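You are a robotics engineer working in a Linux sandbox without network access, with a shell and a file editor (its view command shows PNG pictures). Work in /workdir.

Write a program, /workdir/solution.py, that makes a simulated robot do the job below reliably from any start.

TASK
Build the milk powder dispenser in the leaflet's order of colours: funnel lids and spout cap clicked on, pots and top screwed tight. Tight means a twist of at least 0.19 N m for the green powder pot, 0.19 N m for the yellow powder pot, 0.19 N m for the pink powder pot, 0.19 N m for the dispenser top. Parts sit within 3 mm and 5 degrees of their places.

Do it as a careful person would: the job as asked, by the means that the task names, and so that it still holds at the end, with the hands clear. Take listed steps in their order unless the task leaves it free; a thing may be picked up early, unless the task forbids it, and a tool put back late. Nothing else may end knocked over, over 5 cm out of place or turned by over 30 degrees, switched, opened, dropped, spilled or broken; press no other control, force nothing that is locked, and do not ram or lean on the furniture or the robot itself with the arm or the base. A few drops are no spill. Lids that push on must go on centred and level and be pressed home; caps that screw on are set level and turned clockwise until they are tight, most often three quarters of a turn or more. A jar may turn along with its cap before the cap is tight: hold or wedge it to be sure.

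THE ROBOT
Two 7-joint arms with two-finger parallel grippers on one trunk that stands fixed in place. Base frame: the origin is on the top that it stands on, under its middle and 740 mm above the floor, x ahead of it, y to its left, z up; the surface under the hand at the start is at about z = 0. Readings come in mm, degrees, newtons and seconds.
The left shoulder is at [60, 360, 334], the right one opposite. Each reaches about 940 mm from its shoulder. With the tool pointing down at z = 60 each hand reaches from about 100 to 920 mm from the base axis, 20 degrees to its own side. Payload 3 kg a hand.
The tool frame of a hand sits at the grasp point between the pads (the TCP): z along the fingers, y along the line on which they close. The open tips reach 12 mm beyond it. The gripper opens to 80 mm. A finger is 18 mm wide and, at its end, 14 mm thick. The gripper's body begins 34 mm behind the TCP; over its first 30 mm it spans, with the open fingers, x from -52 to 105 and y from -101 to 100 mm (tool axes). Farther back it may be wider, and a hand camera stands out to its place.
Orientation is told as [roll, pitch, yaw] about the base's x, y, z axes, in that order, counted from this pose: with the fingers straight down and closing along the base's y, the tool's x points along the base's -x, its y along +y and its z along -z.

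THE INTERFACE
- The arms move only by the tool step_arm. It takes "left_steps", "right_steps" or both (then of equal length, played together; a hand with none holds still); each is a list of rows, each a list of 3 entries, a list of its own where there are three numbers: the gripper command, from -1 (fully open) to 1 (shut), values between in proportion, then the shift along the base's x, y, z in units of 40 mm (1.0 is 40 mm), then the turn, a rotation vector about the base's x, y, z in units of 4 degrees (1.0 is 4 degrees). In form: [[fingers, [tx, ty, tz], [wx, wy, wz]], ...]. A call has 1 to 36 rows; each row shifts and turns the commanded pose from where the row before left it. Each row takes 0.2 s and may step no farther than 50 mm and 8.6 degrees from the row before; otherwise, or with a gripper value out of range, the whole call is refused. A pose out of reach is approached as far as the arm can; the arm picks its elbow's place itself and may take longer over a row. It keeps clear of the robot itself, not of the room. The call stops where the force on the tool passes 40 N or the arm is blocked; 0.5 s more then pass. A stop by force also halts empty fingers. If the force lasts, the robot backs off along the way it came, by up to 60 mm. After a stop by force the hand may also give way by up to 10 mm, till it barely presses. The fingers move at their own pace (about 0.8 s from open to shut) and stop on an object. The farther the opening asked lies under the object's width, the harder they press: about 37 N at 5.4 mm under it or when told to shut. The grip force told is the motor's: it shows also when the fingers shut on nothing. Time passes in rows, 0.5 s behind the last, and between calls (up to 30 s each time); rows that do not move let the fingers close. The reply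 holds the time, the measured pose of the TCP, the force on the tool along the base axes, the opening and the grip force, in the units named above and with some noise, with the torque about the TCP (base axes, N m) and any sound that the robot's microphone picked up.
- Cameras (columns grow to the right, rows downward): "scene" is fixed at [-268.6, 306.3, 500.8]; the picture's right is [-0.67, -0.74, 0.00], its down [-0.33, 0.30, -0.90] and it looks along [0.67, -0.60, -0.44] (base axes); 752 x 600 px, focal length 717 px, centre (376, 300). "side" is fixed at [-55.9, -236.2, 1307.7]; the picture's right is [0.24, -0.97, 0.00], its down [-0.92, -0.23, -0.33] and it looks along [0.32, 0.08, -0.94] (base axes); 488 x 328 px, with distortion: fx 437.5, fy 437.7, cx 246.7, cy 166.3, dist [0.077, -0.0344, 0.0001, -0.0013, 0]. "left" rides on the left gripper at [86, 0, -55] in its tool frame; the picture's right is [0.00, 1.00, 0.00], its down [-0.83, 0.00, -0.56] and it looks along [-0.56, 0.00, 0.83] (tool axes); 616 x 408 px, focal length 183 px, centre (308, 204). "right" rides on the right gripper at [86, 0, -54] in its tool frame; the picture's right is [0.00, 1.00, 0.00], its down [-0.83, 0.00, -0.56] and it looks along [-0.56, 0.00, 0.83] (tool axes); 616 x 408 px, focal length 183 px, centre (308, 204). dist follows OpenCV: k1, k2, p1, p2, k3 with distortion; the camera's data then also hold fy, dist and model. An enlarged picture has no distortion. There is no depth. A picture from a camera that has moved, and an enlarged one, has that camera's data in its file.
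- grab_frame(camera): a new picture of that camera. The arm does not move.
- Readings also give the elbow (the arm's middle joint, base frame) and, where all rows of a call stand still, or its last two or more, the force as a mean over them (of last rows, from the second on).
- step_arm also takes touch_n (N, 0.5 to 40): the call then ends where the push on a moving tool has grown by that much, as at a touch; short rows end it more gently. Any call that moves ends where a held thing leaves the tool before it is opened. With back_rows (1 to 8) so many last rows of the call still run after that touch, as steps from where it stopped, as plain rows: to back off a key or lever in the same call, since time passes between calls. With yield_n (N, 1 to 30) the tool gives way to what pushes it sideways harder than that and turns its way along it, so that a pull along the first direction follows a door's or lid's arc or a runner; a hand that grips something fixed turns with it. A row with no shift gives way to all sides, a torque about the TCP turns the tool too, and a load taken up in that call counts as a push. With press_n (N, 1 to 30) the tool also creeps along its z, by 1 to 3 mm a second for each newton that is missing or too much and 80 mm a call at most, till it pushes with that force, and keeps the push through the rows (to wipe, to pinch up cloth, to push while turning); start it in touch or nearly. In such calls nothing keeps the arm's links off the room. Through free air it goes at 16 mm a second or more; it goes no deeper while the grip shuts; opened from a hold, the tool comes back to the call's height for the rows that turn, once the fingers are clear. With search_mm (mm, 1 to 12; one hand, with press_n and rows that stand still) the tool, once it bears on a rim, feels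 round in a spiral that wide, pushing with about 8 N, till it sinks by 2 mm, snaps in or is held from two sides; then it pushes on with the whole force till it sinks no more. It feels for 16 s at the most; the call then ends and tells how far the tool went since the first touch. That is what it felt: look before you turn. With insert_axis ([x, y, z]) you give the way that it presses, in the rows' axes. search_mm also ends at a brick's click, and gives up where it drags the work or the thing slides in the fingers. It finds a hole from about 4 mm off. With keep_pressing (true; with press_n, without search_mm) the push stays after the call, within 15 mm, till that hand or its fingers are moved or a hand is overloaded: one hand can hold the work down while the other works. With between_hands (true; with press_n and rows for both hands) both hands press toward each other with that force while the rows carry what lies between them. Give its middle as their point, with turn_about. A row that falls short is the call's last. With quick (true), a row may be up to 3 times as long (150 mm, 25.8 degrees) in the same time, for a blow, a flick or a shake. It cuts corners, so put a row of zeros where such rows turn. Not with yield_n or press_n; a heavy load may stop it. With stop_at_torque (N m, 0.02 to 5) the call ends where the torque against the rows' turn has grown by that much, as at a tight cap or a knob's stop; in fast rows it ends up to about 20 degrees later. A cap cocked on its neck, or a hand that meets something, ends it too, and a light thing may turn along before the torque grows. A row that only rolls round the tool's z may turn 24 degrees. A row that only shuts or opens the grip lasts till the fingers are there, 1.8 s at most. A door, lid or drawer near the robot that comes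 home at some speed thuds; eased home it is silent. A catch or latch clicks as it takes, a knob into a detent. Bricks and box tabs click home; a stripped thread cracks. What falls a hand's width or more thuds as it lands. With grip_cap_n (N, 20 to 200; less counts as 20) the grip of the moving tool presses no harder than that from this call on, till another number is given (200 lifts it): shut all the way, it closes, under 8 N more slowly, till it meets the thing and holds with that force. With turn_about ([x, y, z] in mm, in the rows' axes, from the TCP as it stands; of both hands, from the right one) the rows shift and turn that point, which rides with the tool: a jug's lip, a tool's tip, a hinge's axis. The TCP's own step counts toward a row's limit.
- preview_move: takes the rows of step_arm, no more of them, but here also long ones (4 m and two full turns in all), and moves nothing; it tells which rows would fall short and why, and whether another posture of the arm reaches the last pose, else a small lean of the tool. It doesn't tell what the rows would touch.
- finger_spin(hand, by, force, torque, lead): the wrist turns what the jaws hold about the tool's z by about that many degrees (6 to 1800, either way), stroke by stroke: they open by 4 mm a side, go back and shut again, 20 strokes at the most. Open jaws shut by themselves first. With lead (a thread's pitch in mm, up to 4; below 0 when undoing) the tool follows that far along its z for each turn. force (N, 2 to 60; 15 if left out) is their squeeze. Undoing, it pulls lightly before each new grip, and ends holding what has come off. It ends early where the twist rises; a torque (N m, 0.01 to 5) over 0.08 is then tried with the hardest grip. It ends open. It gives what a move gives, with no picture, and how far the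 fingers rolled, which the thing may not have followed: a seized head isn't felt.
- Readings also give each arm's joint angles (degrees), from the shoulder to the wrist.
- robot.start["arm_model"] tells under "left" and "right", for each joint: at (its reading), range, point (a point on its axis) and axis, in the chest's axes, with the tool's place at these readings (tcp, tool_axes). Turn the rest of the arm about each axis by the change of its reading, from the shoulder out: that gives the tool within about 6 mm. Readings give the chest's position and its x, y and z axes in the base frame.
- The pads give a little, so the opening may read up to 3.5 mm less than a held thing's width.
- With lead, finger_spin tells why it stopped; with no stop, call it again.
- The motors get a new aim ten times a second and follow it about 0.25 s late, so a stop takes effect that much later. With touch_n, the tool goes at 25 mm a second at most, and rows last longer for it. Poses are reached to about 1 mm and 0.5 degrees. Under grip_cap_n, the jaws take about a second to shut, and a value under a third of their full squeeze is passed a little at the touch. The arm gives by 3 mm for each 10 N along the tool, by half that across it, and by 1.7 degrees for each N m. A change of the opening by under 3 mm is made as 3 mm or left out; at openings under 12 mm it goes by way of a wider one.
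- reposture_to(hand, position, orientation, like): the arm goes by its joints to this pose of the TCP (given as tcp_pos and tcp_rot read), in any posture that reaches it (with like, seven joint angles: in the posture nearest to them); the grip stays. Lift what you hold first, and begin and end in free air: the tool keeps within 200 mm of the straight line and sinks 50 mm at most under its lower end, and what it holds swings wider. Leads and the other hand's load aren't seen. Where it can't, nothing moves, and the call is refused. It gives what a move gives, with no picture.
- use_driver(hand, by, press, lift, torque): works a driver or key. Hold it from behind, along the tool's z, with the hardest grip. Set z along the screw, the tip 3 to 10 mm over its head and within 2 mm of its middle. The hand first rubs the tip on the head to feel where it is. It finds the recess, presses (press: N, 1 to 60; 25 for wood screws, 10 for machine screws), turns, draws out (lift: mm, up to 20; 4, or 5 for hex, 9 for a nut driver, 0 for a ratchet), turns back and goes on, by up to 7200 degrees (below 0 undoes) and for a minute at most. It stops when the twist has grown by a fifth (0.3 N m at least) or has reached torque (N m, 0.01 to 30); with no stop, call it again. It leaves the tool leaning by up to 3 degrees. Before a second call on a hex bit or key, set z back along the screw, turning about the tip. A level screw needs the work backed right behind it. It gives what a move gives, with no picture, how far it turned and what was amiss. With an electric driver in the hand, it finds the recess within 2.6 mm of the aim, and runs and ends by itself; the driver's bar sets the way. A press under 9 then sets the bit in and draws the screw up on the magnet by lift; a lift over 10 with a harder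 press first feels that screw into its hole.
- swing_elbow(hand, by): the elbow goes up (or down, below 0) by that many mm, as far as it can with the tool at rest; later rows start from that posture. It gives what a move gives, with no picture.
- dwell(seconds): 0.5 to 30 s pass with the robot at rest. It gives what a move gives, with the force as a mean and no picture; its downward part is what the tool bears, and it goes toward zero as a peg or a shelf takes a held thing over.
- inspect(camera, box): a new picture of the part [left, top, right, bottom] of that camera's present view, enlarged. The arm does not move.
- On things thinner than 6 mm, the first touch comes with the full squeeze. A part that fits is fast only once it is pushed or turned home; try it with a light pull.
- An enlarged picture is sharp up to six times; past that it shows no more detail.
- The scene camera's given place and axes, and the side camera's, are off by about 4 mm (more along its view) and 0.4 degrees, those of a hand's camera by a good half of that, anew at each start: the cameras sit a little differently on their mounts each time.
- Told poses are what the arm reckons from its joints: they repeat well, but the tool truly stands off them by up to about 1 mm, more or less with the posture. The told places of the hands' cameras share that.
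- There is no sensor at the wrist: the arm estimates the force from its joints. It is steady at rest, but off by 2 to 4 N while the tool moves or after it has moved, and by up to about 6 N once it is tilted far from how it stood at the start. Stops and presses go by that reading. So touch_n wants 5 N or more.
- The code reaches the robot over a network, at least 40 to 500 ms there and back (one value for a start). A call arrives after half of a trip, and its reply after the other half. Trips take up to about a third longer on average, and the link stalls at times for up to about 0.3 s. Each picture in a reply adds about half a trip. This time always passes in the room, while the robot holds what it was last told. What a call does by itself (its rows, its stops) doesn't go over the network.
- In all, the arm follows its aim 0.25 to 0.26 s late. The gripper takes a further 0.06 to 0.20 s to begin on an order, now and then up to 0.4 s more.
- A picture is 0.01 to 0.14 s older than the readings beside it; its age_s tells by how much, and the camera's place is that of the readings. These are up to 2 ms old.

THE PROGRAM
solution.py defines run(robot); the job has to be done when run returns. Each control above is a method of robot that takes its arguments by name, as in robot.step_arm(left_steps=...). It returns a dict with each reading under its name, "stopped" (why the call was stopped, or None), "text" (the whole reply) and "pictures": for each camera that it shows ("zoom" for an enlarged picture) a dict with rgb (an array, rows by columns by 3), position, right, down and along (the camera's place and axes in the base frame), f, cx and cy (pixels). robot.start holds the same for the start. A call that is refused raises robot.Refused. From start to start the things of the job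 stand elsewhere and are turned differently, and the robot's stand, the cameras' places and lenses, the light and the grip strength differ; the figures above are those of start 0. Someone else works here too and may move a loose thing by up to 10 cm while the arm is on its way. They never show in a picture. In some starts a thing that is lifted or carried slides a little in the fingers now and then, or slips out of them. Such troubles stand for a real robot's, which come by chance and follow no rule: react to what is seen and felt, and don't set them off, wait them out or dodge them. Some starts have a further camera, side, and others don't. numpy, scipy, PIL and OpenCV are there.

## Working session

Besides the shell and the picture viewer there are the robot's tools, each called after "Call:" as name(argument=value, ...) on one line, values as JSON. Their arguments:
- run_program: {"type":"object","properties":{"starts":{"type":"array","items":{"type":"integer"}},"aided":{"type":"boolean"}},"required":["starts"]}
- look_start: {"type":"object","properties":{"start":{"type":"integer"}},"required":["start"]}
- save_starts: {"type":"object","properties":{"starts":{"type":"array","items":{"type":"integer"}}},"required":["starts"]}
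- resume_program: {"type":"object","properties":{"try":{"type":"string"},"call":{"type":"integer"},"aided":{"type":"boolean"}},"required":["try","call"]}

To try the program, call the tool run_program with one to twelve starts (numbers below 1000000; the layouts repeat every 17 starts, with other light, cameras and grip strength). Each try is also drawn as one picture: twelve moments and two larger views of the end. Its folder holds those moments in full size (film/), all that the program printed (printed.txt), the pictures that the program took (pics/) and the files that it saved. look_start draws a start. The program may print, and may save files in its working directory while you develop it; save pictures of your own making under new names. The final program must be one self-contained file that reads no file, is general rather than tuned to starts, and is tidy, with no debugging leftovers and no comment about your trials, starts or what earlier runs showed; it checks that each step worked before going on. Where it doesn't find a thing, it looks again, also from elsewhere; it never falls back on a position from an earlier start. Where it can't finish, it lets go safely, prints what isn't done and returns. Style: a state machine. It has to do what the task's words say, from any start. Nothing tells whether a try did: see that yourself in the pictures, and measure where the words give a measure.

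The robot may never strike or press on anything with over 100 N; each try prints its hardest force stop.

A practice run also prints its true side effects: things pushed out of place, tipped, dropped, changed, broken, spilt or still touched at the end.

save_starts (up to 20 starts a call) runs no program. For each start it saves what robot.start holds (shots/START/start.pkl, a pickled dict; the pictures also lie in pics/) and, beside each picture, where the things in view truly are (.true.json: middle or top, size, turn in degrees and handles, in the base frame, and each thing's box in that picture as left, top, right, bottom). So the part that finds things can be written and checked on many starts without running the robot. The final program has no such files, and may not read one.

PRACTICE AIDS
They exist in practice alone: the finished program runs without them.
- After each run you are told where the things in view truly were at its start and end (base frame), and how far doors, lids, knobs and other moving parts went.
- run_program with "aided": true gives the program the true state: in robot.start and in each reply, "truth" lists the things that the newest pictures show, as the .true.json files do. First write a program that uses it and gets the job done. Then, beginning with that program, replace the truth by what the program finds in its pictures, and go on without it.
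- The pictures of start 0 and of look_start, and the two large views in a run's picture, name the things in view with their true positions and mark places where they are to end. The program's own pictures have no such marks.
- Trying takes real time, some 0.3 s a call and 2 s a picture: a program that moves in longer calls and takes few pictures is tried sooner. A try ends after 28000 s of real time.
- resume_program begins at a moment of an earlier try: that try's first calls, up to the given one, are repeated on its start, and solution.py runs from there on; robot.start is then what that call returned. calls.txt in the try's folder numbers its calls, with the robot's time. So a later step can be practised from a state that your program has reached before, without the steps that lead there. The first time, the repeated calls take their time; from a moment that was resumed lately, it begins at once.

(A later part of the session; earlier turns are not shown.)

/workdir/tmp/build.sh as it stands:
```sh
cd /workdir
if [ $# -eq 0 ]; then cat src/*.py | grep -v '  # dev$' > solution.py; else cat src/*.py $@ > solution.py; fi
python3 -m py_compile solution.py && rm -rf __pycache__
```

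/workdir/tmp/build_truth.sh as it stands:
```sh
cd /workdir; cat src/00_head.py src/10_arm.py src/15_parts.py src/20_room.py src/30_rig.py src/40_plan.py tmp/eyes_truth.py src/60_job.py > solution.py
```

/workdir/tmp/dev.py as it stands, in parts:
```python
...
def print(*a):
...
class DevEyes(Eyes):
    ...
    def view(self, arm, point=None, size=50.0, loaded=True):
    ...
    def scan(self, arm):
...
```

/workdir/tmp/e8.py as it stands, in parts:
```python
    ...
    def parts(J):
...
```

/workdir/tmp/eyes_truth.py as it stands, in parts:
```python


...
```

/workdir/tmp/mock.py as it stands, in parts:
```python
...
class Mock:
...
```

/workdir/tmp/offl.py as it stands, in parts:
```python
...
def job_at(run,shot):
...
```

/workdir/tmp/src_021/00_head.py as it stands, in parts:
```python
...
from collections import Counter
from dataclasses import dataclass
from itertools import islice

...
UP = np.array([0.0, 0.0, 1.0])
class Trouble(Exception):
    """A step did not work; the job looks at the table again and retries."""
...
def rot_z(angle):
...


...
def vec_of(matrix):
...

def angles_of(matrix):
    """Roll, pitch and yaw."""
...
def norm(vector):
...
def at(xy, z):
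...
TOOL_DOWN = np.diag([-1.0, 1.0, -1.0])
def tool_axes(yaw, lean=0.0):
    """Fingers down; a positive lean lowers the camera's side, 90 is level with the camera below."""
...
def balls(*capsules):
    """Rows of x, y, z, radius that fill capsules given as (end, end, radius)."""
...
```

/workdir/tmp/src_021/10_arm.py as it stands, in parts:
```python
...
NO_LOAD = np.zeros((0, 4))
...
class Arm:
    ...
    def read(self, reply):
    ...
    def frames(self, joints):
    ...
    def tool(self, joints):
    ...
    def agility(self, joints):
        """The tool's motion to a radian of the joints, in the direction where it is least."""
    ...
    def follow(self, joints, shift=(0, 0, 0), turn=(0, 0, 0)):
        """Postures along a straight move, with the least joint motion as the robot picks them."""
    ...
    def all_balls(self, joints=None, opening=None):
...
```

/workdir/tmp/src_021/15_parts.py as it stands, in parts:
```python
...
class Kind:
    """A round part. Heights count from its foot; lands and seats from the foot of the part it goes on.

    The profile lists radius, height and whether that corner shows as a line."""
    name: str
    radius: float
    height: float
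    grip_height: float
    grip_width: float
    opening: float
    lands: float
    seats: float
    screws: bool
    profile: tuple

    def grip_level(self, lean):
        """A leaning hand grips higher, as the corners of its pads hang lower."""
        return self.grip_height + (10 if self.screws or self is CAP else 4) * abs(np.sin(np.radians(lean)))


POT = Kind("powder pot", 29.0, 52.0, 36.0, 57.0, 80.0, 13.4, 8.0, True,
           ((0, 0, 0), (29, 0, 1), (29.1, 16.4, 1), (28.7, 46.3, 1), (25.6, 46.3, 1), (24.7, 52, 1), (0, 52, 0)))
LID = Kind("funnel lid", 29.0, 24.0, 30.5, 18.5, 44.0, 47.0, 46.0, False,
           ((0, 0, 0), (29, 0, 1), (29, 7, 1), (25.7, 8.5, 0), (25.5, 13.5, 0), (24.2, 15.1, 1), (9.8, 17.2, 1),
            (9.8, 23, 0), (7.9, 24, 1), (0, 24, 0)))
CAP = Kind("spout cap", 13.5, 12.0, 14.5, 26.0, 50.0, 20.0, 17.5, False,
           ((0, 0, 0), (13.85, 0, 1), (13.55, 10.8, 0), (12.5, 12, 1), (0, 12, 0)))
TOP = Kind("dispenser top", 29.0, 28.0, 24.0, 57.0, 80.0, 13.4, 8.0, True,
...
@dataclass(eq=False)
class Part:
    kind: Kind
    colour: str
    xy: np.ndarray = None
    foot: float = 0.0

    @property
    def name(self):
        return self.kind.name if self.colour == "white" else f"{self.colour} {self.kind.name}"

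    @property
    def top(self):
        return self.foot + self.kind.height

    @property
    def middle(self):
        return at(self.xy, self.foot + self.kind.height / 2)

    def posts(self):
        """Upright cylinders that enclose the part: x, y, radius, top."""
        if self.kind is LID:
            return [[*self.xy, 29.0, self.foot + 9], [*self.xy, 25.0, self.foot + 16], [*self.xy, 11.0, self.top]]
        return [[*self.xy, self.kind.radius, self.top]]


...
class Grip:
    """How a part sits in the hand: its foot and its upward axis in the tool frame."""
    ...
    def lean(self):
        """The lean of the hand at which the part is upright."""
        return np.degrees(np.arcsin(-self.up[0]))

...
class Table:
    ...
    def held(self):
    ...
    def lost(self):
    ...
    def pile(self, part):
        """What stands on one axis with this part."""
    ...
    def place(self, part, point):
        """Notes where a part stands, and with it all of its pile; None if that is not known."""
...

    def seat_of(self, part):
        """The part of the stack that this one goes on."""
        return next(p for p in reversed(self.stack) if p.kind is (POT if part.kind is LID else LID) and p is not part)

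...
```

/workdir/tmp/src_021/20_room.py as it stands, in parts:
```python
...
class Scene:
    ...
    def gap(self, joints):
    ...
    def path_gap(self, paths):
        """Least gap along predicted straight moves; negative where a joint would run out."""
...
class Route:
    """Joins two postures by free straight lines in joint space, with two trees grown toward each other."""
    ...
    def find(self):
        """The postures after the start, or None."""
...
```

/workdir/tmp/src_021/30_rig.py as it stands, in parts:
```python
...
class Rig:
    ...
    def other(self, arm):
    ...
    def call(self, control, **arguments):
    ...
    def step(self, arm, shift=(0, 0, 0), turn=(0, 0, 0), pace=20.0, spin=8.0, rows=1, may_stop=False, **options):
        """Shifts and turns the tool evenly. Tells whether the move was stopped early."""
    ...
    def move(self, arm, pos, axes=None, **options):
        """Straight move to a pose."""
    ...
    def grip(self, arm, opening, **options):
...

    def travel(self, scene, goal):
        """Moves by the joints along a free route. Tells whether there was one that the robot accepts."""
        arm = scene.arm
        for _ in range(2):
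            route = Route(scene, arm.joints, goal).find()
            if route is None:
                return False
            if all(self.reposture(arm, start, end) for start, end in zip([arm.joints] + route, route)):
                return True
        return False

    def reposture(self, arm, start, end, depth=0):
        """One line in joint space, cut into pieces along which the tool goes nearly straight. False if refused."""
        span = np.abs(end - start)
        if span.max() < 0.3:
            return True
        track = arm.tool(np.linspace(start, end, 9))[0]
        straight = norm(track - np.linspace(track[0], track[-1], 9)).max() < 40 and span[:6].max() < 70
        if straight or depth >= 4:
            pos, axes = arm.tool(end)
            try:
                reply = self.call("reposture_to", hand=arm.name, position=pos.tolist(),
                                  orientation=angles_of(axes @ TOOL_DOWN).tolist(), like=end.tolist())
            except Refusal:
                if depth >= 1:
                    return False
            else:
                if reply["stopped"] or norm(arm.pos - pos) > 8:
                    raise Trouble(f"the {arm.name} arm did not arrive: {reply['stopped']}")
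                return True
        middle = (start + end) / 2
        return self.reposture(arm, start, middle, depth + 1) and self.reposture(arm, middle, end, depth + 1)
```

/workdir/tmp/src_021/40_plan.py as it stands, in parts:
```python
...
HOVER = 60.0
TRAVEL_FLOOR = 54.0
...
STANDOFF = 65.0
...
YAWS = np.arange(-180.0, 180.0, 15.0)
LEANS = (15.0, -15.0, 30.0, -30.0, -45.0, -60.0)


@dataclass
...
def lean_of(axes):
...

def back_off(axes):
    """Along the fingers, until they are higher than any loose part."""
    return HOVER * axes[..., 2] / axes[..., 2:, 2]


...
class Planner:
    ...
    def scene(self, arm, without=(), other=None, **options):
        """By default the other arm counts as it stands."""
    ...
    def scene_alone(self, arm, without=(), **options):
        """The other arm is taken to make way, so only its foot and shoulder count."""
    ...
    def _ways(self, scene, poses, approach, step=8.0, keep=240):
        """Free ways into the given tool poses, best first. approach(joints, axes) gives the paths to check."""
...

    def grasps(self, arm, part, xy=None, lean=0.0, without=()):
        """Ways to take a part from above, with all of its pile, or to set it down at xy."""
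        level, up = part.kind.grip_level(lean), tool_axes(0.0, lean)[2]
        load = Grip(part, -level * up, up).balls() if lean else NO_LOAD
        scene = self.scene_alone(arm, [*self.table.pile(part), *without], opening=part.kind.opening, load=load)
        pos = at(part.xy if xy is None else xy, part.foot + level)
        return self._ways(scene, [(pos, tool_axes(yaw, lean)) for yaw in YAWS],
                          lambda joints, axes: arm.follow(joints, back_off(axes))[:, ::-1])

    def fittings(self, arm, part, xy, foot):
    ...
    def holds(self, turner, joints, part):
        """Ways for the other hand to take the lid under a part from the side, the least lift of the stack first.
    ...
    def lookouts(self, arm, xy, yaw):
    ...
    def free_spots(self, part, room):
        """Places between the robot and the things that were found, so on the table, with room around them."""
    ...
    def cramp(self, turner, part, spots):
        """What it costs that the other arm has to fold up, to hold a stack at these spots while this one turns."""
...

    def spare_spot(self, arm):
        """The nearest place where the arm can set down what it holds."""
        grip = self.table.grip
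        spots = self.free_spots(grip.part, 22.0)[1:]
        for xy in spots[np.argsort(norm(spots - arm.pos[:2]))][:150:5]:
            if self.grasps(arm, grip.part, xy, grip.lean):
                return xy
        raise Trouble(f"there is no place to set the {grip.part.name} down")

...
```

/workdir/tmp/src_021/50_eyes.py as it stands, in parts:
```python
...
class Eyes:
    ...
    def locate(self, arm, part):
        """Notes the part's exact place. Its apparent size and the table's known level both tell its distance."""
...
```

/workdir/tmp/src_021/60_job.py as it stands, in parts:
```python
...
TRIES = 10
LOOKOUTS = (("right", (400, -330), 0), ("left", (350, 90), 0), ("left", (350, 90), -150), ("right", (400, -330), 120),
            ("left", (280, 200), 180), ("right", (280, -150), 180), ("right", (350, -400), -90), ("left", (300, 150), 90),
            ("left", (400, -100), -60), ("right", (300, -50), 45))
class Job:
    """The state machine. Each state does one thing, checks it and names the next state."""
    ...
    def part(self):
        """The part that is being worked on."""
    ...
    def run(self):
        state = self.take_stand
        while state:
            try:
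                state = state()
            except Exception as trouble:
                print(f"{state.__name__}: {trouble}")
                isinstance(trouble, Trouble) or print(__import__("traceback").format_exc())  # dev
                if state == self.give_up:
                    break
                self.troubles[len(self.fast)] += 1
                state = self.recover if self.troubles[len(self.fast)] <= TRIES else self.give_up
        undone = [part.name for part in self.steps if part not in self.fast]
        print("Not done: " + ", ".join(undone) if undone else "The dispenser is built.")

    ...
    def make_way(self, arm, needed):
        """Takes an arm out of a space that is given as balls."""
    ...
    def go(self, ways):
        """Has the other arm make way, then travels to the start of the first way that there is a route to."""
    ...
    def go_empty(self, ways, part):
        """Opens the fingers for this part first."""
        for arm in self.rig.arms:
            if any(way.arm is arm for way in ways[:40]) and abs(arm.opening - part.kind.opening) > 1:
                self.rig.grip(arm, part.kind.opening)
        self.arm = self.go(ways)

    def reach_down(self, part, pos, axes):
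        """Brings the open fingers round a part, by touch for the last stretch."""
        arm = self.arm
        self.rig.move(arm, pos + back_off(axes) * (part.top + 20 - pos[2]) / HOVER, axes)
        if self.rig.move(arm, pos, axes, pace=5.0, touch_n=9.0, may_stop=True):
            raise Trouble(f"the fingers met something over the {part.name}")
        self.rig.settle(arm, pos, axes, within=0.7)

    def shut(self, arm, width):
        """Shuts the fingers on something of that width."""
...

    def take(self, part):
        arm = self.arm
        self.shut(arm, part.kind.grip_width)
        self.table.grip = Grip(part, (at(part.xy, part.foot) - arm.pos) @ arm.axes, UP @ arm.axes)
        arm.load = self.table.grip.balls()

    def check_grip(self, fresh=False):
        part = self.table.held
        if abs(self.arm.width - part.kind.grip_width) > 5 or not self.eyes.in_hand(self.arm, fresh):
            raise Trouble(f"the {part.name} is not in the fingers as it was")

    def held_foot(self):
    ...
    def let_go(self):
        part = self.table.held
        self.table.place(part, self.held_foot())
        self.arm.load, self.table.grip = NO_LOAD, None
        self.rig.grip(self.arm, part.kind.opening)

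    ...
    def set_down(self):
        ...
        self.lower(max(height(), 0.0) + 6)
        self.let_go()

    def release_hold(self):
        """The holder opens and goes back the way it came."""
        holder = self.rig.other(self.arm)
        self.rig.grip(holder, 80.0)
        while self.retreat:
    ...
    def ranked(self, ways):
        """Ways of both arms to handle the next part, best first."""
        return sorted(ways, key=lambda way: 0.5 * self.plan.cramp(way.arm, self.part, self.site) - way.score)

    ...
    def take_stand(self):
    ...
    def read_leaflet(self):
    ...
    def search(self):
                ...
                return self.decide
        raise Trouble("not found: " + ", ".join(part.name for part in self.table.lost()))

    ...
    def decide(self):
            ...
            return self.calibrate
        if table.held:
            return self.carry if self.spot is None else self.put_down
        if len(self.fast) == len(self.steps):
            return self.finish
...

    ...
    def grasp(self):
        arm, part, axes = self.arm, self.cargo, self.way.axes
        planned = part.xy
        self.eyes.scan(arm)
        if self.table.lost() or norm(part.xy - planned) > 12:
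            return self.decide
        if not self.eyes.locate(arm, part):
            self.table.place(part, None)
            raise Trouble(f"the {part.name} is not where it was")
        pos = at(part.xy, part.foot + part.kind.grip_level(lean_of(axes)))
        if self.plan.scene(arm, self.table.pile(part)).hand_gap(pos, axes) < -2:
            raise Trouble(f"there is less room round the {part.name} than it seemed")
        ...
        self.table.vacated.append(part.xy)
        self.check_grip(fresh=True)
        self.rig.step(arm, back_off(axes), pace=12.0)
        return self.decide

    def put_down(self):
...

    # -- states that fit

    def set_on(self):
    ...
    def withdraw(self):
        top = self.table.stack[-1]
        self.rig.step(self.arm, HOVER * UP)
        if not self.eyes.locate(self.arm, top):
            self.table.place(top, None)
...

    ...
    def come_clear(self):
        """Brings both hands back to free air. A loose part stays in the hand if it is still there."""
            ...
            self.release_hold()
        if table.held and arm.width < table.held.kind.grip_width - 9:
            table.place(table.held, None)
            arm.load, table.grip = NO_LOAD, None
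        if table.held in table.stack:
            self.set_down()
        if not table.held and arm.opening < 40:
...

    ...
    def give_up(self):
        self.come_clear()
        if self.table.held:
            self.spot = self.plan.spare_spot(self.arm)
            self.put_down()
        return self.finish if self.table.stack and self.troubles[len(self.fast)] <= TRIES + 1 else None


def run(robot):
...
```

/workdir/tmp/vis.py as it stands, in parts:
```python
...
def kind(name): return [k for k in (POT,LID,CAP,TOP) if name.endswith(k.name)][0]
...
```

```bash
cd /workdir; cat > tmp/carry.py <<'EOF'
import sys,glob,os,warnings,io,contextlib,time; sys.path.insert(0,'/workdir/tmp'); warnings.simplefilter('ignore')
from mock import *
src=''.join(open(f).read() for f in sorted(glob.glob('/workdir/src/*.py'))+['/workdir/tmp/eyes_truth.py'])
for i in map(int,sys.argv[1:]):
    ns={'__name__':'__main__'}; exec(src,ns); m=Mock(ns,i); j=ns['Job'](m); rec=[]; t0=time.time()
    rp=m.reposture_to; cur=[]
    def spy(hand,position,orientation,like):
        a=m.A[hand]
        if j.table.grip and j.arm.name==hand:
            P,R=a.tool(np.linspace(m.J[hand],like,9)); up=R@j.table.grip.up; cur.append((P,up[:,2]))
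        return rp(hand,position,orientation,like)
    m.reposture_to=spy; go=j.go
    def g(w):
        cur.clear(); r=go(w)
        if cur:
            P=np.concatenate([c[0] for c in cur]); u=np.concatenate([c[1] for c in cur])
            rec.append('%d/%+d/%d'%(np.degrees(np.arccos(min(u.min(),1))),P[:,2].max()-max(P[0,2],P[-1,2]),np.linalg.norm(np.diff(P,axis=0),axis=1).sum()))
        return r
    j.go=g; out=io.StringIO()
    with contextlib.redirect_stdout(out): j.run()
    print(i,'%ds'%(time.time()-t0),len(j.fast),' '.join(rec),[l[:50] for l in out.getvalue().split('\n')[:-1] if not l.startswith(('The','hold'))][:4],flush=True)
EOF
export OPENBLAS_NUM_THREADS=1; (timeout 560 python3 tmp/carry.py 0 2 4 6 16 10 > /tmp/a.txt &  timeout 560 python3 tmp/carry.py 1 3 5 7 14 9 > /tmp/b.txt; wait); cat /tmp/a.txt /tmp/b.txt
```

```text
0 34s 10 0/+0/481 0/+0/176 0/+0/219 39/+41/441 13/+2/301 1/+0/259 39/+0/483 0/+0/281 24/+55/424 []
2 46s 10 6/+30/312 0/+0/201 6/+23/342 0/+0/223 3/+0/396 3/+0/249 1/+0/180 3/+0/232 3/+0/481 37/+0/638 []
4 47s 10 1/+11/389 1/+0/159 1/+0/324 1/+0/233 2/+0/252 8/+4/281 30/+15/358 6/+0/315 6/+0/386 22/+0/308 []
6 103s 10 2/+14/212 0/+0/103 1/+0/479 1/+0/267 1/+0/164 9/+0/398 10/+19/444 4/+0/581 3/+0/234 33/+40/497 []
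16 53s 10 4/+12/398 12/+68/575 0/+0/348 0/+0/180 0/+0/397 26/+4/423 0/+0/273 1/+0/293 0/+0/320 16/+25/649 []
10 91s 10 1/+6/108 0/+0/152 1/+0/224 1/+0/108 2/+0/207 7/+0/218 5/+0/629 6/+0/312 23/+9/412 4/+0/342 []
1 49s 10 0/+5/123 0/+0/164 0/+0/484 8/+4/205 18/+0/427 3/+0/217 7/+12/349 34/+0/576 0/+2/120 23/+0/349 1/+0/239 []
3 51s 10 55/+171/728 1/+0/373 0/+0/160 13/+0/427 0/+0/324 67/+139/607 2/+0/278 22/+0/359 0/+0/81 0/+0/402 []
5 53s 10 2/+26/97 11/+44/268 0/+0/248 13/+58/329 4/+3/211 22/+78/608 0/+0/332 6/+33/321 6/+0/264 5/+0/283 59/+136/791 []
7 92s 10 5/+29/244 59/+123/657 0/+0/174 9/+21/215 1/+0/250 9/+15/293 23/+30/316 0/+0/174 4/+0/272 11/+0/439 12/+55/410 []
14 76s 10 11/+8/247 77/+164/826 0/+0/121 2/+0/261 1/+0/131 5/+0/287 1/+0/284 5/+0/436 0/+0/272 13/+4/548 12/+0/267 []
9 61s 10 0/+0/65 0/+0/358 0/+0/188 1/+0/337 0/+0/270 9/+12/505 17/+0/428 6/+0/364 40/+80/512 22/+16/421 []
```

```bash
cd /workdir; python3 - <<'EOF'
import re
def sub(f,a,b):
    s=open(f).read(); assert s.count(a)==1,(f,a,s.count(a)); open(f,'w').write(s.replace(a,b))
f='src/30_rig.py'
s=open(f).read(); i=s.index('    def travel(self')
open(f,'w').write(s[:i]+'''    def travel(self, scene, goal):
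        """Goes along a free route to a posture. Tells whether there was one that the robot accepts."""
        arm = scene.arm
        for _ in range(2):
            route = Route(scene, arm.joints, goal).find()
            if route is None:
                return False
            for end in route:
                if len(arm.load):
                    self.glide(scene, end)
                if not self.reposture(arm, arm.joints, end):
                    break
            else:
                return True
        return False

    def glide(self, scene, end):
        """Carries a load slowly toward a posture, in straight moves, as far as those are free and lead there."""
        arm = scene.arm
        needed = min(scene.gap([arm.joints, end]).min() - 2, 8)
        for aim in np.linspace(arm.joints, end, int(np.abs(end - arm.joints).max() / 90) + 2)[1:]:
            pos, axes = arm.tool(aim)
            path = arm.follow(arm.joints, pos - arm.pos, vec_of(axes @ arm.axes.T))
            onward = np.linspace(path[-1], aim, 5)
            if (scene.path_gap(np.vstack([path, onward])) < needed or np.abs(path[-1] - aim).max() > 40
                    or arm.agility(path).min() < 15):
                return
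            self.move(arm, pos, axes, pace=24.0)

    def reposture(self, arm, start, end):
        """One line in joint space, cut into pieces along which the tool goes nearly straight. False if refused."""
        span = np.abs(end - start)
        if span.max() < 0.5:
            return True
        track = arm.tool(np.linspace(start, end, 9))[0]
        if norm(track - np.linspace(track[0], track[-1], 9)).max() < 40 and span[:6].max() < 70:
            pos, axes = arm.tool(end)
            try:
                reply = self.call("reposture_to", hand=arm.name, position=pos.tolist(),
                                  orientation=angles_of(axes @ TOOL_DOWN).tolist(), like=end.tolist())
            except Refusal:
                if span[:6].max() < 6:
                    return False
            else:
                if reply["stopped"] or norm(arm.pos - pos) > 8:
                    raise Trouble(f"the {arm.name} arm did not arrive: {reply['stopped']}")
                return True
        middle = (start + end) / 2
        return self.reposture(arm, start, middle) and self.reposture(arm, middle, end)
''')
f='src/60_job.py'
sub(f,'''        return sorted(ways, key=lambda way: 0.5 * self.plan.cramp(way.arm, self.part, self.site) - way.score)''',
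'''        flipped = lambda way: abs(way.path[0, 4]) > 110
        return sorted(ways, key=lambda way: 0.5 * self.plan.cramp(way.arm, self.part, self.site) + 6 * flipped(way) - way.score)''')
sub(f,'''        """Ways of both arms to handle the next part, best first."""''','''        """Ways of both arms to handle the next part, best first. A flipped wrist would tilt it on its way."""''')
sub(f,'''            self.let_go()
            if sunk < 1.5 and self.thread_left < 2:
                return self.tighten''','''            self.let_go()
            slid = part.foot + part.kind.grip_height + max(self.thread_left, 0.0) - arm.pos[2]
            if slid > 0.7:
                self.rig.step(arm, slid * UP)
            if self.thread_left < (2.0 if sunk < 1.5 else -0.5):
                return self.tighten''')
EOF
grep -n "def gap" -A4 src/20_room.py | head -30
```

```text
44:def gap_to_posts(body, posts):
45-    """Least gap between each set of balls and upright cylinders, given as rows of x, y, radius, top."""
46-    x, y, radius, top = posts.T
47-    beside = np.hypot(body[..., 0:1] - x, body[..., 1:2] - y) - radius
48-    above = body[..., 2:3] - top
--
80:    def gap(self, joints):
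81-        joints = np.asarray(joints, float)
82-        if joints.ndim > 2 or len(joints) > 200:
83-            flat = joints.reshape(-1, 7)
84-            return np.concatenate([self.gap(flat[i:i + 200]) for i in range(0, len(flat), 200)]).reshape(joints.shape[:-1])
```

```bash
cd /workdir; cat > tmp/sub.py <<'EOF'
def sub(f,a,b,n=1):
    f='/workdir/src/'+f; s=open(f).read(); assert s.count(a)==n,(f,a,s.count(a)); open(f,'w').write(s.replace(a,b))
EOF
python3 - <<'EOF'
import sys; sys.path.insert(0,'tmp'); from sub import sub
f='15_parts.py'
sub(f,'''    """A round part. Heights count from its foot; lands and seats from the foot of the part it goes on.

    The profile lists radius, height and whether that corner shows as a line."""''','''    """A round part. Heights count from its foot; lands and seats from the foot of the part it goes on.

    Tipped over, it is gripped at its band. The profile lists radius, height and whether that corner shows as a line."""''')
sub(f,'''    seats: float
    screws: bool''','''    seats: float
    band: float
    screws: bool''')
sub(f,'''(np.radians(lean)))

''','''(np.radians(lean)))

    def depth(self, up):
        """How far it reaches below its middle when its axis points that way."""
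        radius, height, _ = np.array(self.profile).T
        return (radius * norm(up[:2]) + (self.height / 2 - height) * up[2]).max()

''')
sub(f,'13.4, 8.0, True,\n           ((0, 0, 0), (29, 0, 1), (29.1, 16.4','13.4, 8.0, 22.0, True,\n           ((0, 0, 0), (26.5, 0, 1), (29, 0, 1), (29.1, 16.4')
sub(f,'47.0, 46.0, False,\n           ((0, 0, 0), (29, 0, 1),','47.0, 46.0, 3.5, False,\n           ((0, 0, 0), (26.5, 0, 1), (29, 0, 1),')
sub(f,'20.0, 17.5, False,\n           ((0, 0, 0),','20.0, 17.5, 6.0, False,\n           ((0, 0, 0), (11, 0, 1),')
sub(f,'13.4, 8.0, True,\n           ((0, 0, 0), (29, 0, 1), (29.1, 20','13.4, 8.0, 9.0, True,\n           ((0, 0, 0), (26.5, 0, 1), (29, 0, 1), (29.1, 20')
sub(f,'''class Part:
    kind: Kind
    colour: str
    xy: np.ndarray = None
    foot: float = 0.0
''','''class Part:
    """Foot and top are its levels when upright. One that has fallen may lie in any way until it is seen to stand."""
    kind: Kind
    colour: str
    xy: np.ndarray = None
    foot: float = 0.0
    up: np.ndarray = field(default_factory=UP.copy)
    fallen: bool = False
''')
sub(f,'''        return at(self.xy, self.foot + self.kind.height / 2)

    def posts(self):
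        """Upright cylinders that enclose the part: x, y, radius, top."""
''','''        return at(self.xy, self.foot + self.kind.depth(self.up))

    @property
    def tipped(self):
        return self.up[2] < 0.5

    @property
    def inverted(self):
        return self.up[2] < -0.5

    @property
    def gripped_like(self):
        """A tipped lid is taken by its rim, which is as wide as a pot."""
        return POT if self.tipped and self.kind is LID else self.kind

    def grip_point(self, lean):
        if not self.tipped:
            return at(self.xy, self.foot + self.kind.grip_level(lean))
        band = self.middle + (self.kind.band - self.kind.height / 2) * self.up
        return at(band, band[2] + 8 if self.kind is not CAP else 16.5)

    def posts(self):
        """Upright cylinders that enclose the part: x, y, radius, top."""
        if self.tipped:
            radius = np.hypot(self.kind.radius, self.kind.height / 2 * norm(self.up[:2]))
            return [[*self.xy, radius, self.kind.depth(self.up) + self.kind.depth(-self.up)]]
''')
sub(f,"return np.degrees(np.arcsin(-self.up[0]))","return np.degrees(np.arctan2(-self.up[0], -self.up[2]))")
sub(f,'''    def seat_of(self''','''    def lose(self, part):
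        """Notes that a part has fallen."""
        self.place(part, None)
        part.up, part.fallen = UP, len(self.pile(part)) == 1

    def seat_of(self''')
sub('00_head.py','import dataclass','import dataclass, field')

f='40_plan.py'
sub(f,'''LEANS = (15.0, -15.0, 30.0, -30.0, -45.0, -60.0)
''','''LEANS = (15.0, -15.0, 30.0, -30.0, -45.0, -60.0)
RIGHTS_ITSELF = 32.0
''')
sub(f,'''def back_off(axes):''','''def nearest_lean(lean):
    """The lean that a hand can take near the table."""
    return np.clip(lean, min(LEANS), max(LEANS))


def back_off(axes):''')
sub(f,'''        return self._ways(scene, [(pos, tool_axes(yaw, lean)) for yaw in YAWS],
                          lambda joints, axes: arm.follow(joints, back_off(axes))[:, ::-1])
''','''        return self._descents(scene, [(pos, tool_axes(yaw, lean)) for yaw in YAWS])

    def pickups(self, arm, part):
        """Ways to take a tipped part across its axis; one on its side so that the hand can lean it upright."""
        heading, ways = np.degrees(np.arctan2(part.up[1], part.up[0])), []
        scene = self.scene_alone(arm, [part], opening=part.gripped_like.opening)
        for lean in (0.0, *LEANS):
            for axes in tool_axes(heading + YAWS, lean):
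                upright = Grip(part, np.zeros(3), part.up @ axes).lean
                askew = abs(lean if part.inverted else upright - nearest_lean(upright))
                if abs(part.up @ axes[:, 1]) < 0.15 and askew < RIGHTS_ITSELF:
                    found = self._descents(scene, [(part.grip_point(lean), axes)])
                    ways += [replace(way, score=way.score - 0.2 * askew) for way in found[:8]]
        return ways

    def uprightings(self, arm):
        """Ways to bring a part that was taken on its side down on its foot, as nearly upright as the hand can lean."""
        grip = self.table.grip
        axes, half = tool_axes(0.0, nearest_lean(grip.lean)), grip.part.kind.height / 2
        level = max(grip.part.kind.depth(axes @ grip.up) - axes[2] @ (grip.foot + half * grip.up), 30.0)
        for xy in self.nearest_spots(arm):
            ways = self._descents(self.scene_alone(arm, opening=80.0), [(at(xy, level), rot_z(yaw) @ axes) for yaw in YAWS])
            if ways and ways[0].score > -4:
                return ways
        return []

    def takings(self, giver, joints):
        """Ways for the other hand to take the top of what the giver holds out in this posture."""
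        taker, grip = self.rig.other(giver), self.table.grip
        pos, axes = giver.tool(joints)
        up = axes @ grip.up
        facing = np.c_[np.cross(up, axes[:, 1]), axes[:, 1], -up]
        poses = [(pos + axes @ grip.foot + grip.part.kind.grip_height * up, facing @ rot_z(roll)) for roll in (60, 90, 120, -60, -90, -120)]
        scene = self.scene(taker, other=giver.all_balls(joints)[:-len(giver.load)], opening=grip.part.kind.opening, floor=TRAVEL_FLOOR)
        return self._ways(scene, poses, lambda joints, axes: taker.follow(joints, -STANDOFF * axes[..., 2])[:, ::-1], keep=40)

    def handovers(self, giver):
        """Ways to hold an upside-down part out to the other hand, as low as there is room for both."""
        scene = self.scene_alone(giver, floor=TRAVEL_FLOOR)
        turns = [tool_axes(giver.mirror[1] * yaw, 90.0) @ rot_z(roll) for yaw in (45, 70, 95) for roll in range(0, 360, 45)]
        for level, x, y in product((200.0, 290.0, 380.0), (400.0, 300.0), (0.0, -130.0, 130.0)):
            ways = self._ways(scene, [(np.array([x, y, level]), axes) for axes in turns],
                              lambda joints, axes: giver.follow(joints, -STANDOFF * axes[..., 2]), keep=60)
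            ways = [way for way in ways[:40:4] if way.score > 5 and any(each.score > 0 for each in self.takings(giver, way.path[0]))]
            if ways:
                return ways
        return []
''')
sub(f,'''    def grasps(self''','''    def _descents(self, scene, poses):
        return self._ways(scene, poses, lambda joints, axes: scene.arm.follow(joints, back_off(axes))[:, ::-1])

    def grasps(self''')
sub(f,'''        grip = self.table.grip
        spots = self.free_spots(grip.part, 22.0)[1:]
        for xy in spots[np.argsort(norm(spots - arm.pos[:2]))][:150:5]:
            if self.grasps''','''        grip = self.table.grip
        for xy in self.nearest_spots(arm):
            if self.grasps''')
sub(f,'''    def spare_spot(self''','''    def nearest_spots(self, arm):
        """Free places for what the arm holds."""
        spots = self.free_spots(self.table.held, 26.0)[1:]
        return spots[np.argsort(norm(spots - arm.pos[:2]))][:200:5]

    def spare_spot(self''')
sub('00_head.py','import dataclass, field','import dataclass, field, replace')
sub('00_head.py','import islice','import islice, product')

f='60_job.py'
sub(f,'''        state = self.take_stand
        while''','''        state, endings = self.take_stand, iter((self.give_up, self.give_up, self.abandon))
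        while''')
sub(f,'''                if state == self.give_up:
                    break
''','')
sub(f,"<= TRIES else self.give_up","<= TRIES else next(endings, None)")
sub(f,'''        for arm in self.rig.arms:
            if any(way.arm is arm for way in ways[:40]) and abs(arm.opening - part.kind.opening) > 1:
                self.rig.grip(arm, part.kind.opening)''','''        opening = part.gripped_like.opening
        for arm in self.rig.arms:
            if any(way.arm is arm for way in ways[:40]) and abs(arm.opening - opening) > 1:
                self.rig.grip(arm, opening)''')
sub(f,"(part.top + 20 - pos[2])","(part.posts()[-1][3] + 20 - pos[2])")
sub(f,'''    def take(self, part):
        arm = self.arm
        self.shut(arm, part.kind.grip_width)
        self.table.grip = Grip(part, (at(part.xy, part.foot) - arm.pos) @ arm.axes, UP @ arm.axes)
        arm.load = self.table.grip.balls()
''','''    def attach(self, part, foot, up):
        """Notes that the working hand holds a part that lies so."""
        arm = self.arm
        self.table.grip = Grip(part, (foot - arm.pos) @ arm.axes, up @ arm.axes)
        arm.load = self.table.grip.balls()

    def take(self, part):
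        self.shut(self.arm, part.gripped_like.grip_width)
        self.attach(part, part.middle - part.up * part.kind.height / 2, part.up)
''')
sub(f,"if abs(self.arm.width - part.kind.grip_width) > 5 or","if abs(self.arm.width - part.gripped_like.grip_width) > 5 or")
sub(f,'''        self.arm.load, self.table.grip = NO_LOAD, None
        self.rig.grip(self.arm, part.kind.opening)''','''        self.arm.load, self.table.grip = NO_LOAD, None
        self.rig.grip(self.arm, part.gripped_like.opening)''')
sub(f,'''        raise Trouble("not found: "''','''        for part in self.table.lost():
            self.table.lose(part)
        raise Trouble("not found: "''')
sub(f,'''        if table.held:
            return self.carry if self.spot is None else self.put_down
''','''        if table.held and table.held.tipped:
            return self.turn_over if table.held.inverted else self.stand_up
        if table.held:
            return self.carry if self.spot is None else self.put_down
        if any(part.tipped for part in table.parts):
            return self.approach_tipped
''')
sub(f,'''        planned = part.xy
        self.eyes.scan(arm)
        if self.table.lost() or norm(part.xy - planned) > 12:
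            return self.decide
        if not self.eyes.locate(arm, part):
            self.table.place(part, None)
            raise Trouble(f"the {part.name} is not where it was")
        pos = at(part.xy, part.foot + part.kind.grip_level(lean_of(axes)))
''','''        planned, up = part.xy, part.up
        self.eyes.scan(arm)
        if self.table.lost() or norm(part.xy - planned) > 12:
            return self.decide
        if not self.eyes.locate(arm, part):
            self.table.place(part, None)
            raise Trouble(f"the {part.name} is not where it was")
        if part.up @ up < 0.95:
            raise Trouble(f"the {part.name} lies otherwise than it seemed")
        pos = part.grip_point(lean_of(axes))
''')
sub(f,"        self.check_grip(fresh=True)\n        self.rig.step(arm, back_off","        self.check_grip(fresh=not part.tipped)\n        self.rig.step(arm, back_off")
sub(f,'''    # -- states that fit
''','''    # -- states that right a part that has tipped over

    def approach_tipped(self):
        self.cargo = part = next(part for part in self.table.parts if part.tipped)
        ways = sorted((way for arm in self.rig.arms for way in self.plan.pickups(arm, part)), key=lambda way: -way.score)
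        if not ways:
            self.table.lose(part)
            raise Trouble(f"no hand can take the {part.name} as it lies")
        self.go_empty(ways, part)
        return self.grasp

    def stand_up(self):
        """Sets a part that lay on its side on its foot, with a leaning hand."""
        arm, part = self.arm, self.table.held
        self.go(self.plan.uprightings(arm))
        self.check_grip()
        pos, axes = arm.tool(self.way.path[-1])
        self.rig.move(arm, pos + back_off(axes) / 5, axes, pace=12.0)
        self.rig.move(arm, pos, axes, pace=2.0, touch_n=6.0, may_stop=True)
        self.let_go()
        self.table.lose(part)
        self.rig.step(arm, back_off(axes), pace=8.0)
        return self.decide

    def turn_over(self):
        """Passes an upside-down part to the other hand, which takes it by its top."""
        giver, taker, part, rig = self.arm, self.rig.other(self.arm), self.table.held, self.rig
        rig.grip(taker, part.kind.opening)
        self.go(self.plan.handovers(giver))
        self.check_grip()
        scene = self.plan.scene(taker, floor=TRAVEL_FLOOR)
        way = next((way for way in self.plan.takings(giver, giver.joints)[:12:4] if rig.travel(scene, way.path[0])), None)
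        if way is None:
            raise Trouble(f"the other hand cannot reach the {part.name}")
        self.retreat.append(taker.joints)
        rig.move(taker, *taker.tool(way.path[-1]), pace=5.0, touch_n=12.0)
        self.shut(taker, part.kind.grip_width)
        foot, up = self.held_foot(), giver.axes @ self.table.grip.up
        self.retreat.clear()
        self.let_go()
        self.arm, part.up = taker, UP
        self.attach(part, foot, up)
        rig.step(giver, -STANDOFF * giver.axes[:, 2], pace=12.0)
        self.spot = self.plan.spare_spot(taker)
        return self.put_down

    # -- states that fit
''')
sub(f,'''        if table.held and arm.width < table.held.kind.grip_width - 9:
            table.place(table.held, None)
''','''        if table.held and arm.width < table.held.gripped_like.grip_width - 9:
            table.lose(table.held)
''')
sub(f,"        if table.held in table.stack:\n","        if table.held in table.stack and not table.held.tipped:\n")
sub(f,'''        if self.table.held:
            self.spot = self.plan.spare_spot(self.arm)
            self.put_down()
        return self.finish if self.table.stack and self.troubles[len(self.fast)] <= TRIES + 1 else None
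''','''        if self.table.held and self.table.held.tipped:
            return self.abandon
        if self.table.held:
            self.spot = self.plan.spare_spot(self.arm)
            self.put_down()
        return self.finish

    def abandon(self):
        """Sets what is held down right where it is."""
        if self.table.held:
            self.rig.step(self.arm, (16 - self.arm.pos[2]) * UP, pace=5.0, touch_n=7.0, may_stop=True)
            self.let_go()
            self.rig.step(self.arm, -HOVER * self.arm.axes[:, 2], pace=12.0)
        return self.finish
''')
sub(f,'''        top = self.table.stack[-1]
        for arm in self.rig.arms if top.xy is not None else ():
            self.make_way(arm, balls((at(top.xy, 0), at(top.xy, top.top), 80.0)))''','''        for top, arm in product(self.table.stack[-1:], self.rig.arms):
            if top.xy is not None:
                self.make_way(arm, balls((at(top.xy, 0), at(top.xy, top.top), 80.0)))''')
EOF
cat > tmp/e16.py <<'EOF'

def run(robot):
    """Tumbles parts on purpose and photographs them."""
    job = Job(robot); rig, t, plan, eyes = job.rig, job.table, job.plan, job.eyes
    job.take_stand(); job.read_leaflet()
    rnd = np.random.default_rng(int(abs(robot.start['left_tcp_pos'][0]) * 10))
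    def truth():
        rig.call('grab_frame', camera='scene')
        for p in t.parts:
            if p.name in eyes.T: p.xy = np.array(eyes.T[p.name]['centre'][:2]); p.up = UP if eyes.T[p.name]['tilt'] < 30 else np.array([1.0, 0, 0])
    job.search(); truth()
    order = [t.parts[i] for i in (8, 9, *rnd.permutation(8)[:5])]
    for part in order:
      for attempt in range(2):
        if part.tipped: break
        try:
            lean = 30.0 if rnd.uniform() < 0.7 else 0.0
            ways = sorted((w for a in rig.arms for w in plan.grasps(a, part, lean=lean)), key=lambda w: -w.score) or sorted((w for a in rig.arms for w in plan.grasps(a, part)), key=lambda w: -w.score)
            job.go_empty(ways, part); arm = job.arm
            eyes.locate(arm, part)
            job.reach_down(part, part.grip_point(lean_of(job.way.axes)), job.way.axes); job.take(part); rig.step(arm, back_off(arm.axes))
            for xy in [part.xy, *plan.nearest_spots(arm)]:
                ways = plan._ways(plan.scene_alone(arm, opening=80.0), [(at(xy, z), tool_axes(yaw, -100.0)) for yaw in YAWS for z in (100.0,)], lambda j, a: arm.follow(j, 70 * UP)[:, ::-1])
                if ways and ways[0].score > 0: break
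            job.go(ways); rig.move(arm, *arm.tool(job.way.path[-1])); job.let_go(); rig.step(arm, rows=4); rig.step(arm, 90 * UP); truth()
            print('dropped', part.name, lean, eyes.T[part.name]['tilt'])
        except Trouble as e:
            print('trouble', part.name, e); job.come_clear()
            if t.held: job.abandon()
            truth()
    def far(arm, p): eyes.view(arm, at(p.xy, 20), 70.0)
    def near(arm, p): eyes.view(arm, at(p.xy, 20), p.kind.radius + 34)
    for name, xy, yaw in LOOKOUTS[:3]:
        arm = job.go(plan.lookouts(rig.arms[name == 'left'], xy, yaw)); eyes.view(arm); truth()
        for p in order:
            if eyes.lens[arm].frames((at(p.xy, 20) - arm.pos) @ arm.axes): far(arm, p)
    for p in order:
        for k in range(2):
            try:
                arm = min(rig.arms, key=lambda a: abs(norm(p.xy - a.shoulder[:2]) - 480))
                ways = plan._ways(plan.scene_alone(arm, opening=80.0), [(at(p.xy, 95), tool_axes(yaw, rnd.choice([0, 30.0]))) for yaw in YAWS[k::2][rnd.permutation(12)[:6]]], lambda j, a: j[:, None])
                job.go(ways); near(arm, p)
            except Trouble as e: print('trouble', e)
    print([(p.name, eyes.T[p.name]['tilt']) for p in order])
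EOF
sh tmp/build.sh tmp/dev.py tmp/e16.py
```

```text
(no output)
```

Call:
run_program(starts=[0,2,4], aided=true)

```text
start 0: the program ran to its end; ended at 416 s after 271 calls; force stops 0; side effects: none; picture: runs/024_start0/film.png
truly, at the start (base frame, mm): blue powder pot middle [484.0, -239.0, 26.0], turned 4.0 degrees; blue funnel lid middle [213.0, 66.0, 12.0], turned -110.0 degrees; green powder pot middle [513.0, -356.0, 26.0], turned 35.0 degrees; green funnel lid middle [256.0, -172.0, 12.0], turned 108.0 degrees; yellow powder pot middle [170.0, -89.0, 26.0], turned -77.0 degrees; yellow funnel lid middle [423.0, -136.0, 12.0], turned 23.0 degrees; pink powder pot middle [336.0, -23.0, 26.0], turned -119.0 degrees; pink funnel lid middle [370.0, -408.0, 12.0], turned -148.0 degrees; spout cap middle [278.0, -360.0, 6.0], turned 124.0 degrees; dispenser top middle [312.0, -276.0, 14.0], turned 163.0 degrees; dispenser leaflet middle [505.0, 90.0, 133.0], turned -49.0 degrees
truly, at the end (base frame, mm): blue powder pot middle [544.0, -236.0, 26.0], turned 4.0 degrees; blue funnel lid middle [213.0, 66.0, 12.0], turned -110.0 degrees; green powder pot middle [546.0, -371.0, 26.0], turned 35.0 degrees; green funnel lid middle [257.0, -173.0, 12.0], turned 107.0 degrees; yellow powder pot middle [170.0, -89.0, 26.0], turned -77.0 degrees; yellow funnel lid middle [460.0, -166.0, 12.0], turned 22.0 degrees; pink powder pot middle [370.0, -74.0, 26.0], turned -119.0 degrees; pink funnel lid middle [370.0, -408.0, 12.0], turned -148.0 degrees; spout cap middle [311.0, -359.0, 6.0], turned 134.0 degrees; dispenser top middle [381.0, -275.0, 14.0], turned 163.0 degrees; dispenser leaflet middle [505.0, 90.0, 133.0], turned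 -49.0 degrees
trouble spout cap there is no free way for the arm
trouble spout cap there is no free way for the arm
trouble dispenser top there is no free way for the arm
trouble dispenser top there is no free way for the arm
trouble blue powder pot there is no free way for the arm
trouble blue powder pot there is no free way for the arm
trouble yellow funnel lid there is no free way for the arm
trouble yellow funnel lid there is no free way for the arm
trouble green funnel lid there is no free way for the arm
trouble green funnel lid there is no free way for the arm
trouble green powder pot there is no free way for the arm
trouble green powder pot there is no free way for the arm
trouble pink powder pot there is no free way for the arm
trouble pink powder pot there is no free way for the arm

start 2: the program ran to its end; ended at 470 s after 291 calls; force stops 0; side effects: none; picture: runs/024_start2/film.png
truly, at the start (base frame, mm): blue powder pot middle [154.0, -219.0, 26.0], turned 64.0 degrees; blue funnel lid middle [273.0, 65.0, 12.0], turned -50.0 degrees; green powder pot middle [476.0, -384.0, 26.0], turned -157.0 degrees; green funnel lid middle [262.0, -280.0, 12.0], turned -165.0 degrees; yellow powder pot middle [156.0, -10.0, 26.0], turned 64.0 degrees; yellow funnel lid middle [230.0, -173.0, 12.0], turned 56.0 degrees; pink powder pot middle [320.0, -66.0, 26.0], turned -3.0 degrees; pink funnel lid middle [436.0, -252.0, 12.0], turned -172.0 degrees; spout cap middle [73.0, -157.0, 6.0], turned -119.0 degrees; dispenser top middle [318.0, -213.0, 14.0], turned 46.0 degrees; dispenser leaflet middle [592.0, 16.0, 133.0], turned -54.0 degrees
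truly, at the end (base frame, mm): blue powder pot middle [170.0, -189.0, 26.0], turned 65.0 degrees; blue funnel lid middle [328.0, 25.0, 12.0], turned -49.0 degrees; green powder pot middle [546.0, -386.0, 26.0], turned -157.0 degrees; green funnel lid middle [262.0, -280.0, 12.0], turned -166.0 degrees; yellow powder pot middle [156.0, -8.0, 26.0], turned 65.0 degrees; yellow funnel lid middle [230.0, -173.0, 12.0], turned 56.0 degrees; pink powder pot middle [320.0, -66.0, 26.0], turned -3.0 degrees; pink funnel lid middle [436.0, -252.0, 12.0], turned -172.0 degrees; spout cap middle [82.0, -124.0, 6.0], turned -120.0 degrees; dispenser top middle [342.0, -188.0, 14.0], turned 46.0 degrees; dispenser leaflet middle [592.0, 16.0, 133.0], turned -54.0 degrees
trouble spout cap there is no free way for the arm
trouble spout cap there is no free way for the arm
trouble dispenser top there is no free way for the arm
trouble dispenser top there is no free way for the arm
trouble blue powder pot there is no free way for the arm
trouble blue powder pot there is no free way for the arm
trouble blue funnel lid there is no free way for the arm
trouble blue funnel lid there is no free way for the arm
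trouble green funnel lid there is no free way for the arm
trouble green funnel lid there is no free way for the arm
trouble green powder pot there is no free way for the arm
trouble green powder pot there is no free way for the arm
trouble yellow powder pot there is no free way for the arm
trouble yellow powder pot there is no free way for the arm
trouble there is no free way for the arm

start 4: the program ran to its end; ended at 516 s after 302 calls; force stops 0; side effects: none; picture: runs/024_start4/film.png
truly, at the start (base frame, mm): blue powder pot middle [41.0, -168.0, 26.0], turned 31.0 degrees; blue funnel lid middle [332.0, -184.0, 12.0], turned -180.0 degrees; green powder pot middle [290.0, -345.0, 26.0], turned -118.0 degrees; green funnel lid middle [130.0, -45.0, 12.0], turned 75.0 degrees; yellow powder pot middle [207.0, 217.0, 26.0], turned -27.0 degrees; yellow funnel lid middle [528.0, 117.0, 12.0], turned 130.0 degrees; pink powder pot middle [309.0, -97.0, 26.0], turned 115.0 degrees; pink funnel lid middle [231.0, -232.0, 12.0], turned -124.0 degrees; spout cap middle [415.0, -194.0, 6.0], turned -113.0 degrees; dispenser top middle [175.0, 49.0, 14.0], turned 106.0 degrees; dispenser leaflet middle [587.0, -245.0, 133.0], turned -87.0 degrees
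truly, at the end (base frame, mm): blue powder pot middle [107.0, -149.0, 26.0], turned 31.0 degrees; blue funnel lid middle [332.0, -184.0, 12.0], turned -180.0 degrees; green powder pot middle [287.0, -350.0, 26.0], turned -118.0 degrees; green funnel lid middle [130.0, -45.0, 12.0], turned 75.0 degrees; yellow powder pot middle [266.0, 184.0, 26.0], turned -27.0 degrees; yellow funnel lid middle [518.0, 145.0, 12.0], turned 128.0 degrees; pink powder pot middle [309.0, -97.0, 26.0], turned 115.0 degrees; pink funnel lid middle [257.0, -225.0, 12.0], turned -123.0 degrees; spout cap middle [397.0, -261.0, 6.0], turned -113.0 degrees; dispenser top middle [206.0, 46.0, 14.0], turned 106.0 degrees; dispenser leaflet middle [587.0, -245.0, 133.0], turned -87.0 degrees
trouble spout cap there is no free way for the arm
trouble spout cap there is no free way for the arm
trouble dispenser top there is no free way for the arm
trouble dispenser top there is no free way for the arm
trouble yellow funnel lid there is no free way for the arm
trouble yellow funnel lid there is no free way for the arm
trouble yellow powder pot there is no free way for the arm
trouble yellow powder pot there is no free way for the arm
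trouble blue powder pot there is no free way for the arm
trouble blue powder pot there is no free way for the arm
trouble pink funnel lid there is no free way for the arm
trouble pink funnel lid there is no free way for the arm
trouble green powder pot there is no free way for the arm
trouble green powder pot there is no free way for the arm
```

```bash
cd /workdir; cat > tmp/t2.py <<'EOF'
exec(open('/workdir/tmp/offl.py').read())
j,d=job_at('021_start57',59); arm=j.arm; plan=j.plan; print(arm.name, {p.name:p.xy for p in j.table.parts})
for z in (100,130,160,200):
    for lean in (-100,-90,-75,-60,75,90,105):
        n=[]
        for xy in plan.nearest_spots(arm)[::5]:
            ways = plan._ways(plan.scene_alone(arm, opening=80.0), [(at(xy, z), tool_axes(yaw, lean)) for yaw in YAWS], lambda j, a: arm.follow(j, 50 * UP)[:, ::-1], keep=20)
            n.append(int(ways[0].score) if ways else None)
        print(z,lean,n)
EOF
OPENBLAS_NUM_THREADS=1 python3 tmp/t2.py
```

```text
right {'blue powder pot': array([300. , -59.9]), 'blue funnel lid': array([300. , -59.9]), 'green powder pot': array([ 437.2, -441.3]), 'green funnel lid': array([ 292.4, -355.7]), 'yellow powder pot': array([191.4,  82.6]), 'yellow funnel lid': array([ 60. , 181.8]), 'pink powder pot': array([ 519.8, -293.5]), 'pink funnel lid': array([ 646. , -481.7]), 'spout cap': array([ 263.7, -170.9]), 'dispenser top': array([ 403.8, -171.5])}
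100 -100 [None, None, None, None, None, None, None]
100 -90 [19, 20, 20, 21, None, 20, -3]
100 -75 [20, 20, 21, 21, None, 20, 9]
100 -60 [20, 20, 21, 21, None, 20, 18]
100 75 [1, 1, 1, 3, None, 2, -2]
100 90 [None, None, None, None, None, None, None]
100 105 [None, None, None, None, None, None, None]
130 -100 [19, 20, 20, 21, None, 20, 10]
130 -90 [19, 19, 20, 21, None, 20, 14]
130 -75 [20, 20, 21, 21, None, 20, 19]
130 -60 [21, 20, 21, 20, None, 19, 19]
130 75 [19, 19, 20, 20, None, 19, 14]
130 90 [11, 12, 13, 13, None, 12, 3]
130 105 [None, None, None, None, None, None, None]
160 -100 [19, 19, 20, 21, None, 20, 18]
160 -90 [19, 19, 20, 21, None, 20, 19]
160 -75 [20, 19, 20, 21, None, 20, 19]
160 -60 [21, 20, 20, 20, None, 19, 19]
160 75 [19, 19, 20, 19, None, 19, 15]
160 90 [19, 18, 19, 19, None, 19, 13]
160 105 [18, 18, 19, 20, None, 19, 6]
200 -100 [19, 20, 20, 21, None, 20, 19]
200 -90 [19, 19, 20, 20, None, 20, 19]
200 -75 [20, 20, 20, 20, None, 20, 19]
200 -60 [21, 20, 20, 20, None, 19, 19]
200 75 [19, 18, 19, 19, None, 18, 17]
200 90 [18, 19, 19, 19, None, 19, 18]
200 105 [19, 18, 19, 20, None, 19, 16]
```

```bash
cd /workdir; sed -i 's/for z in (100.0,)/for z in (126.0,)/; s/arm.follow(j, 70 \* UP)/arm.follow(j, 50 * UP)/; s/rig.step(arm, 90 \* UP)/rig.step(arm, 50 * UP)/' tmp/e16.py; sh tmp/build.sh tmp/dev.py tmp/e16.py
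```

```text
(no output)
```

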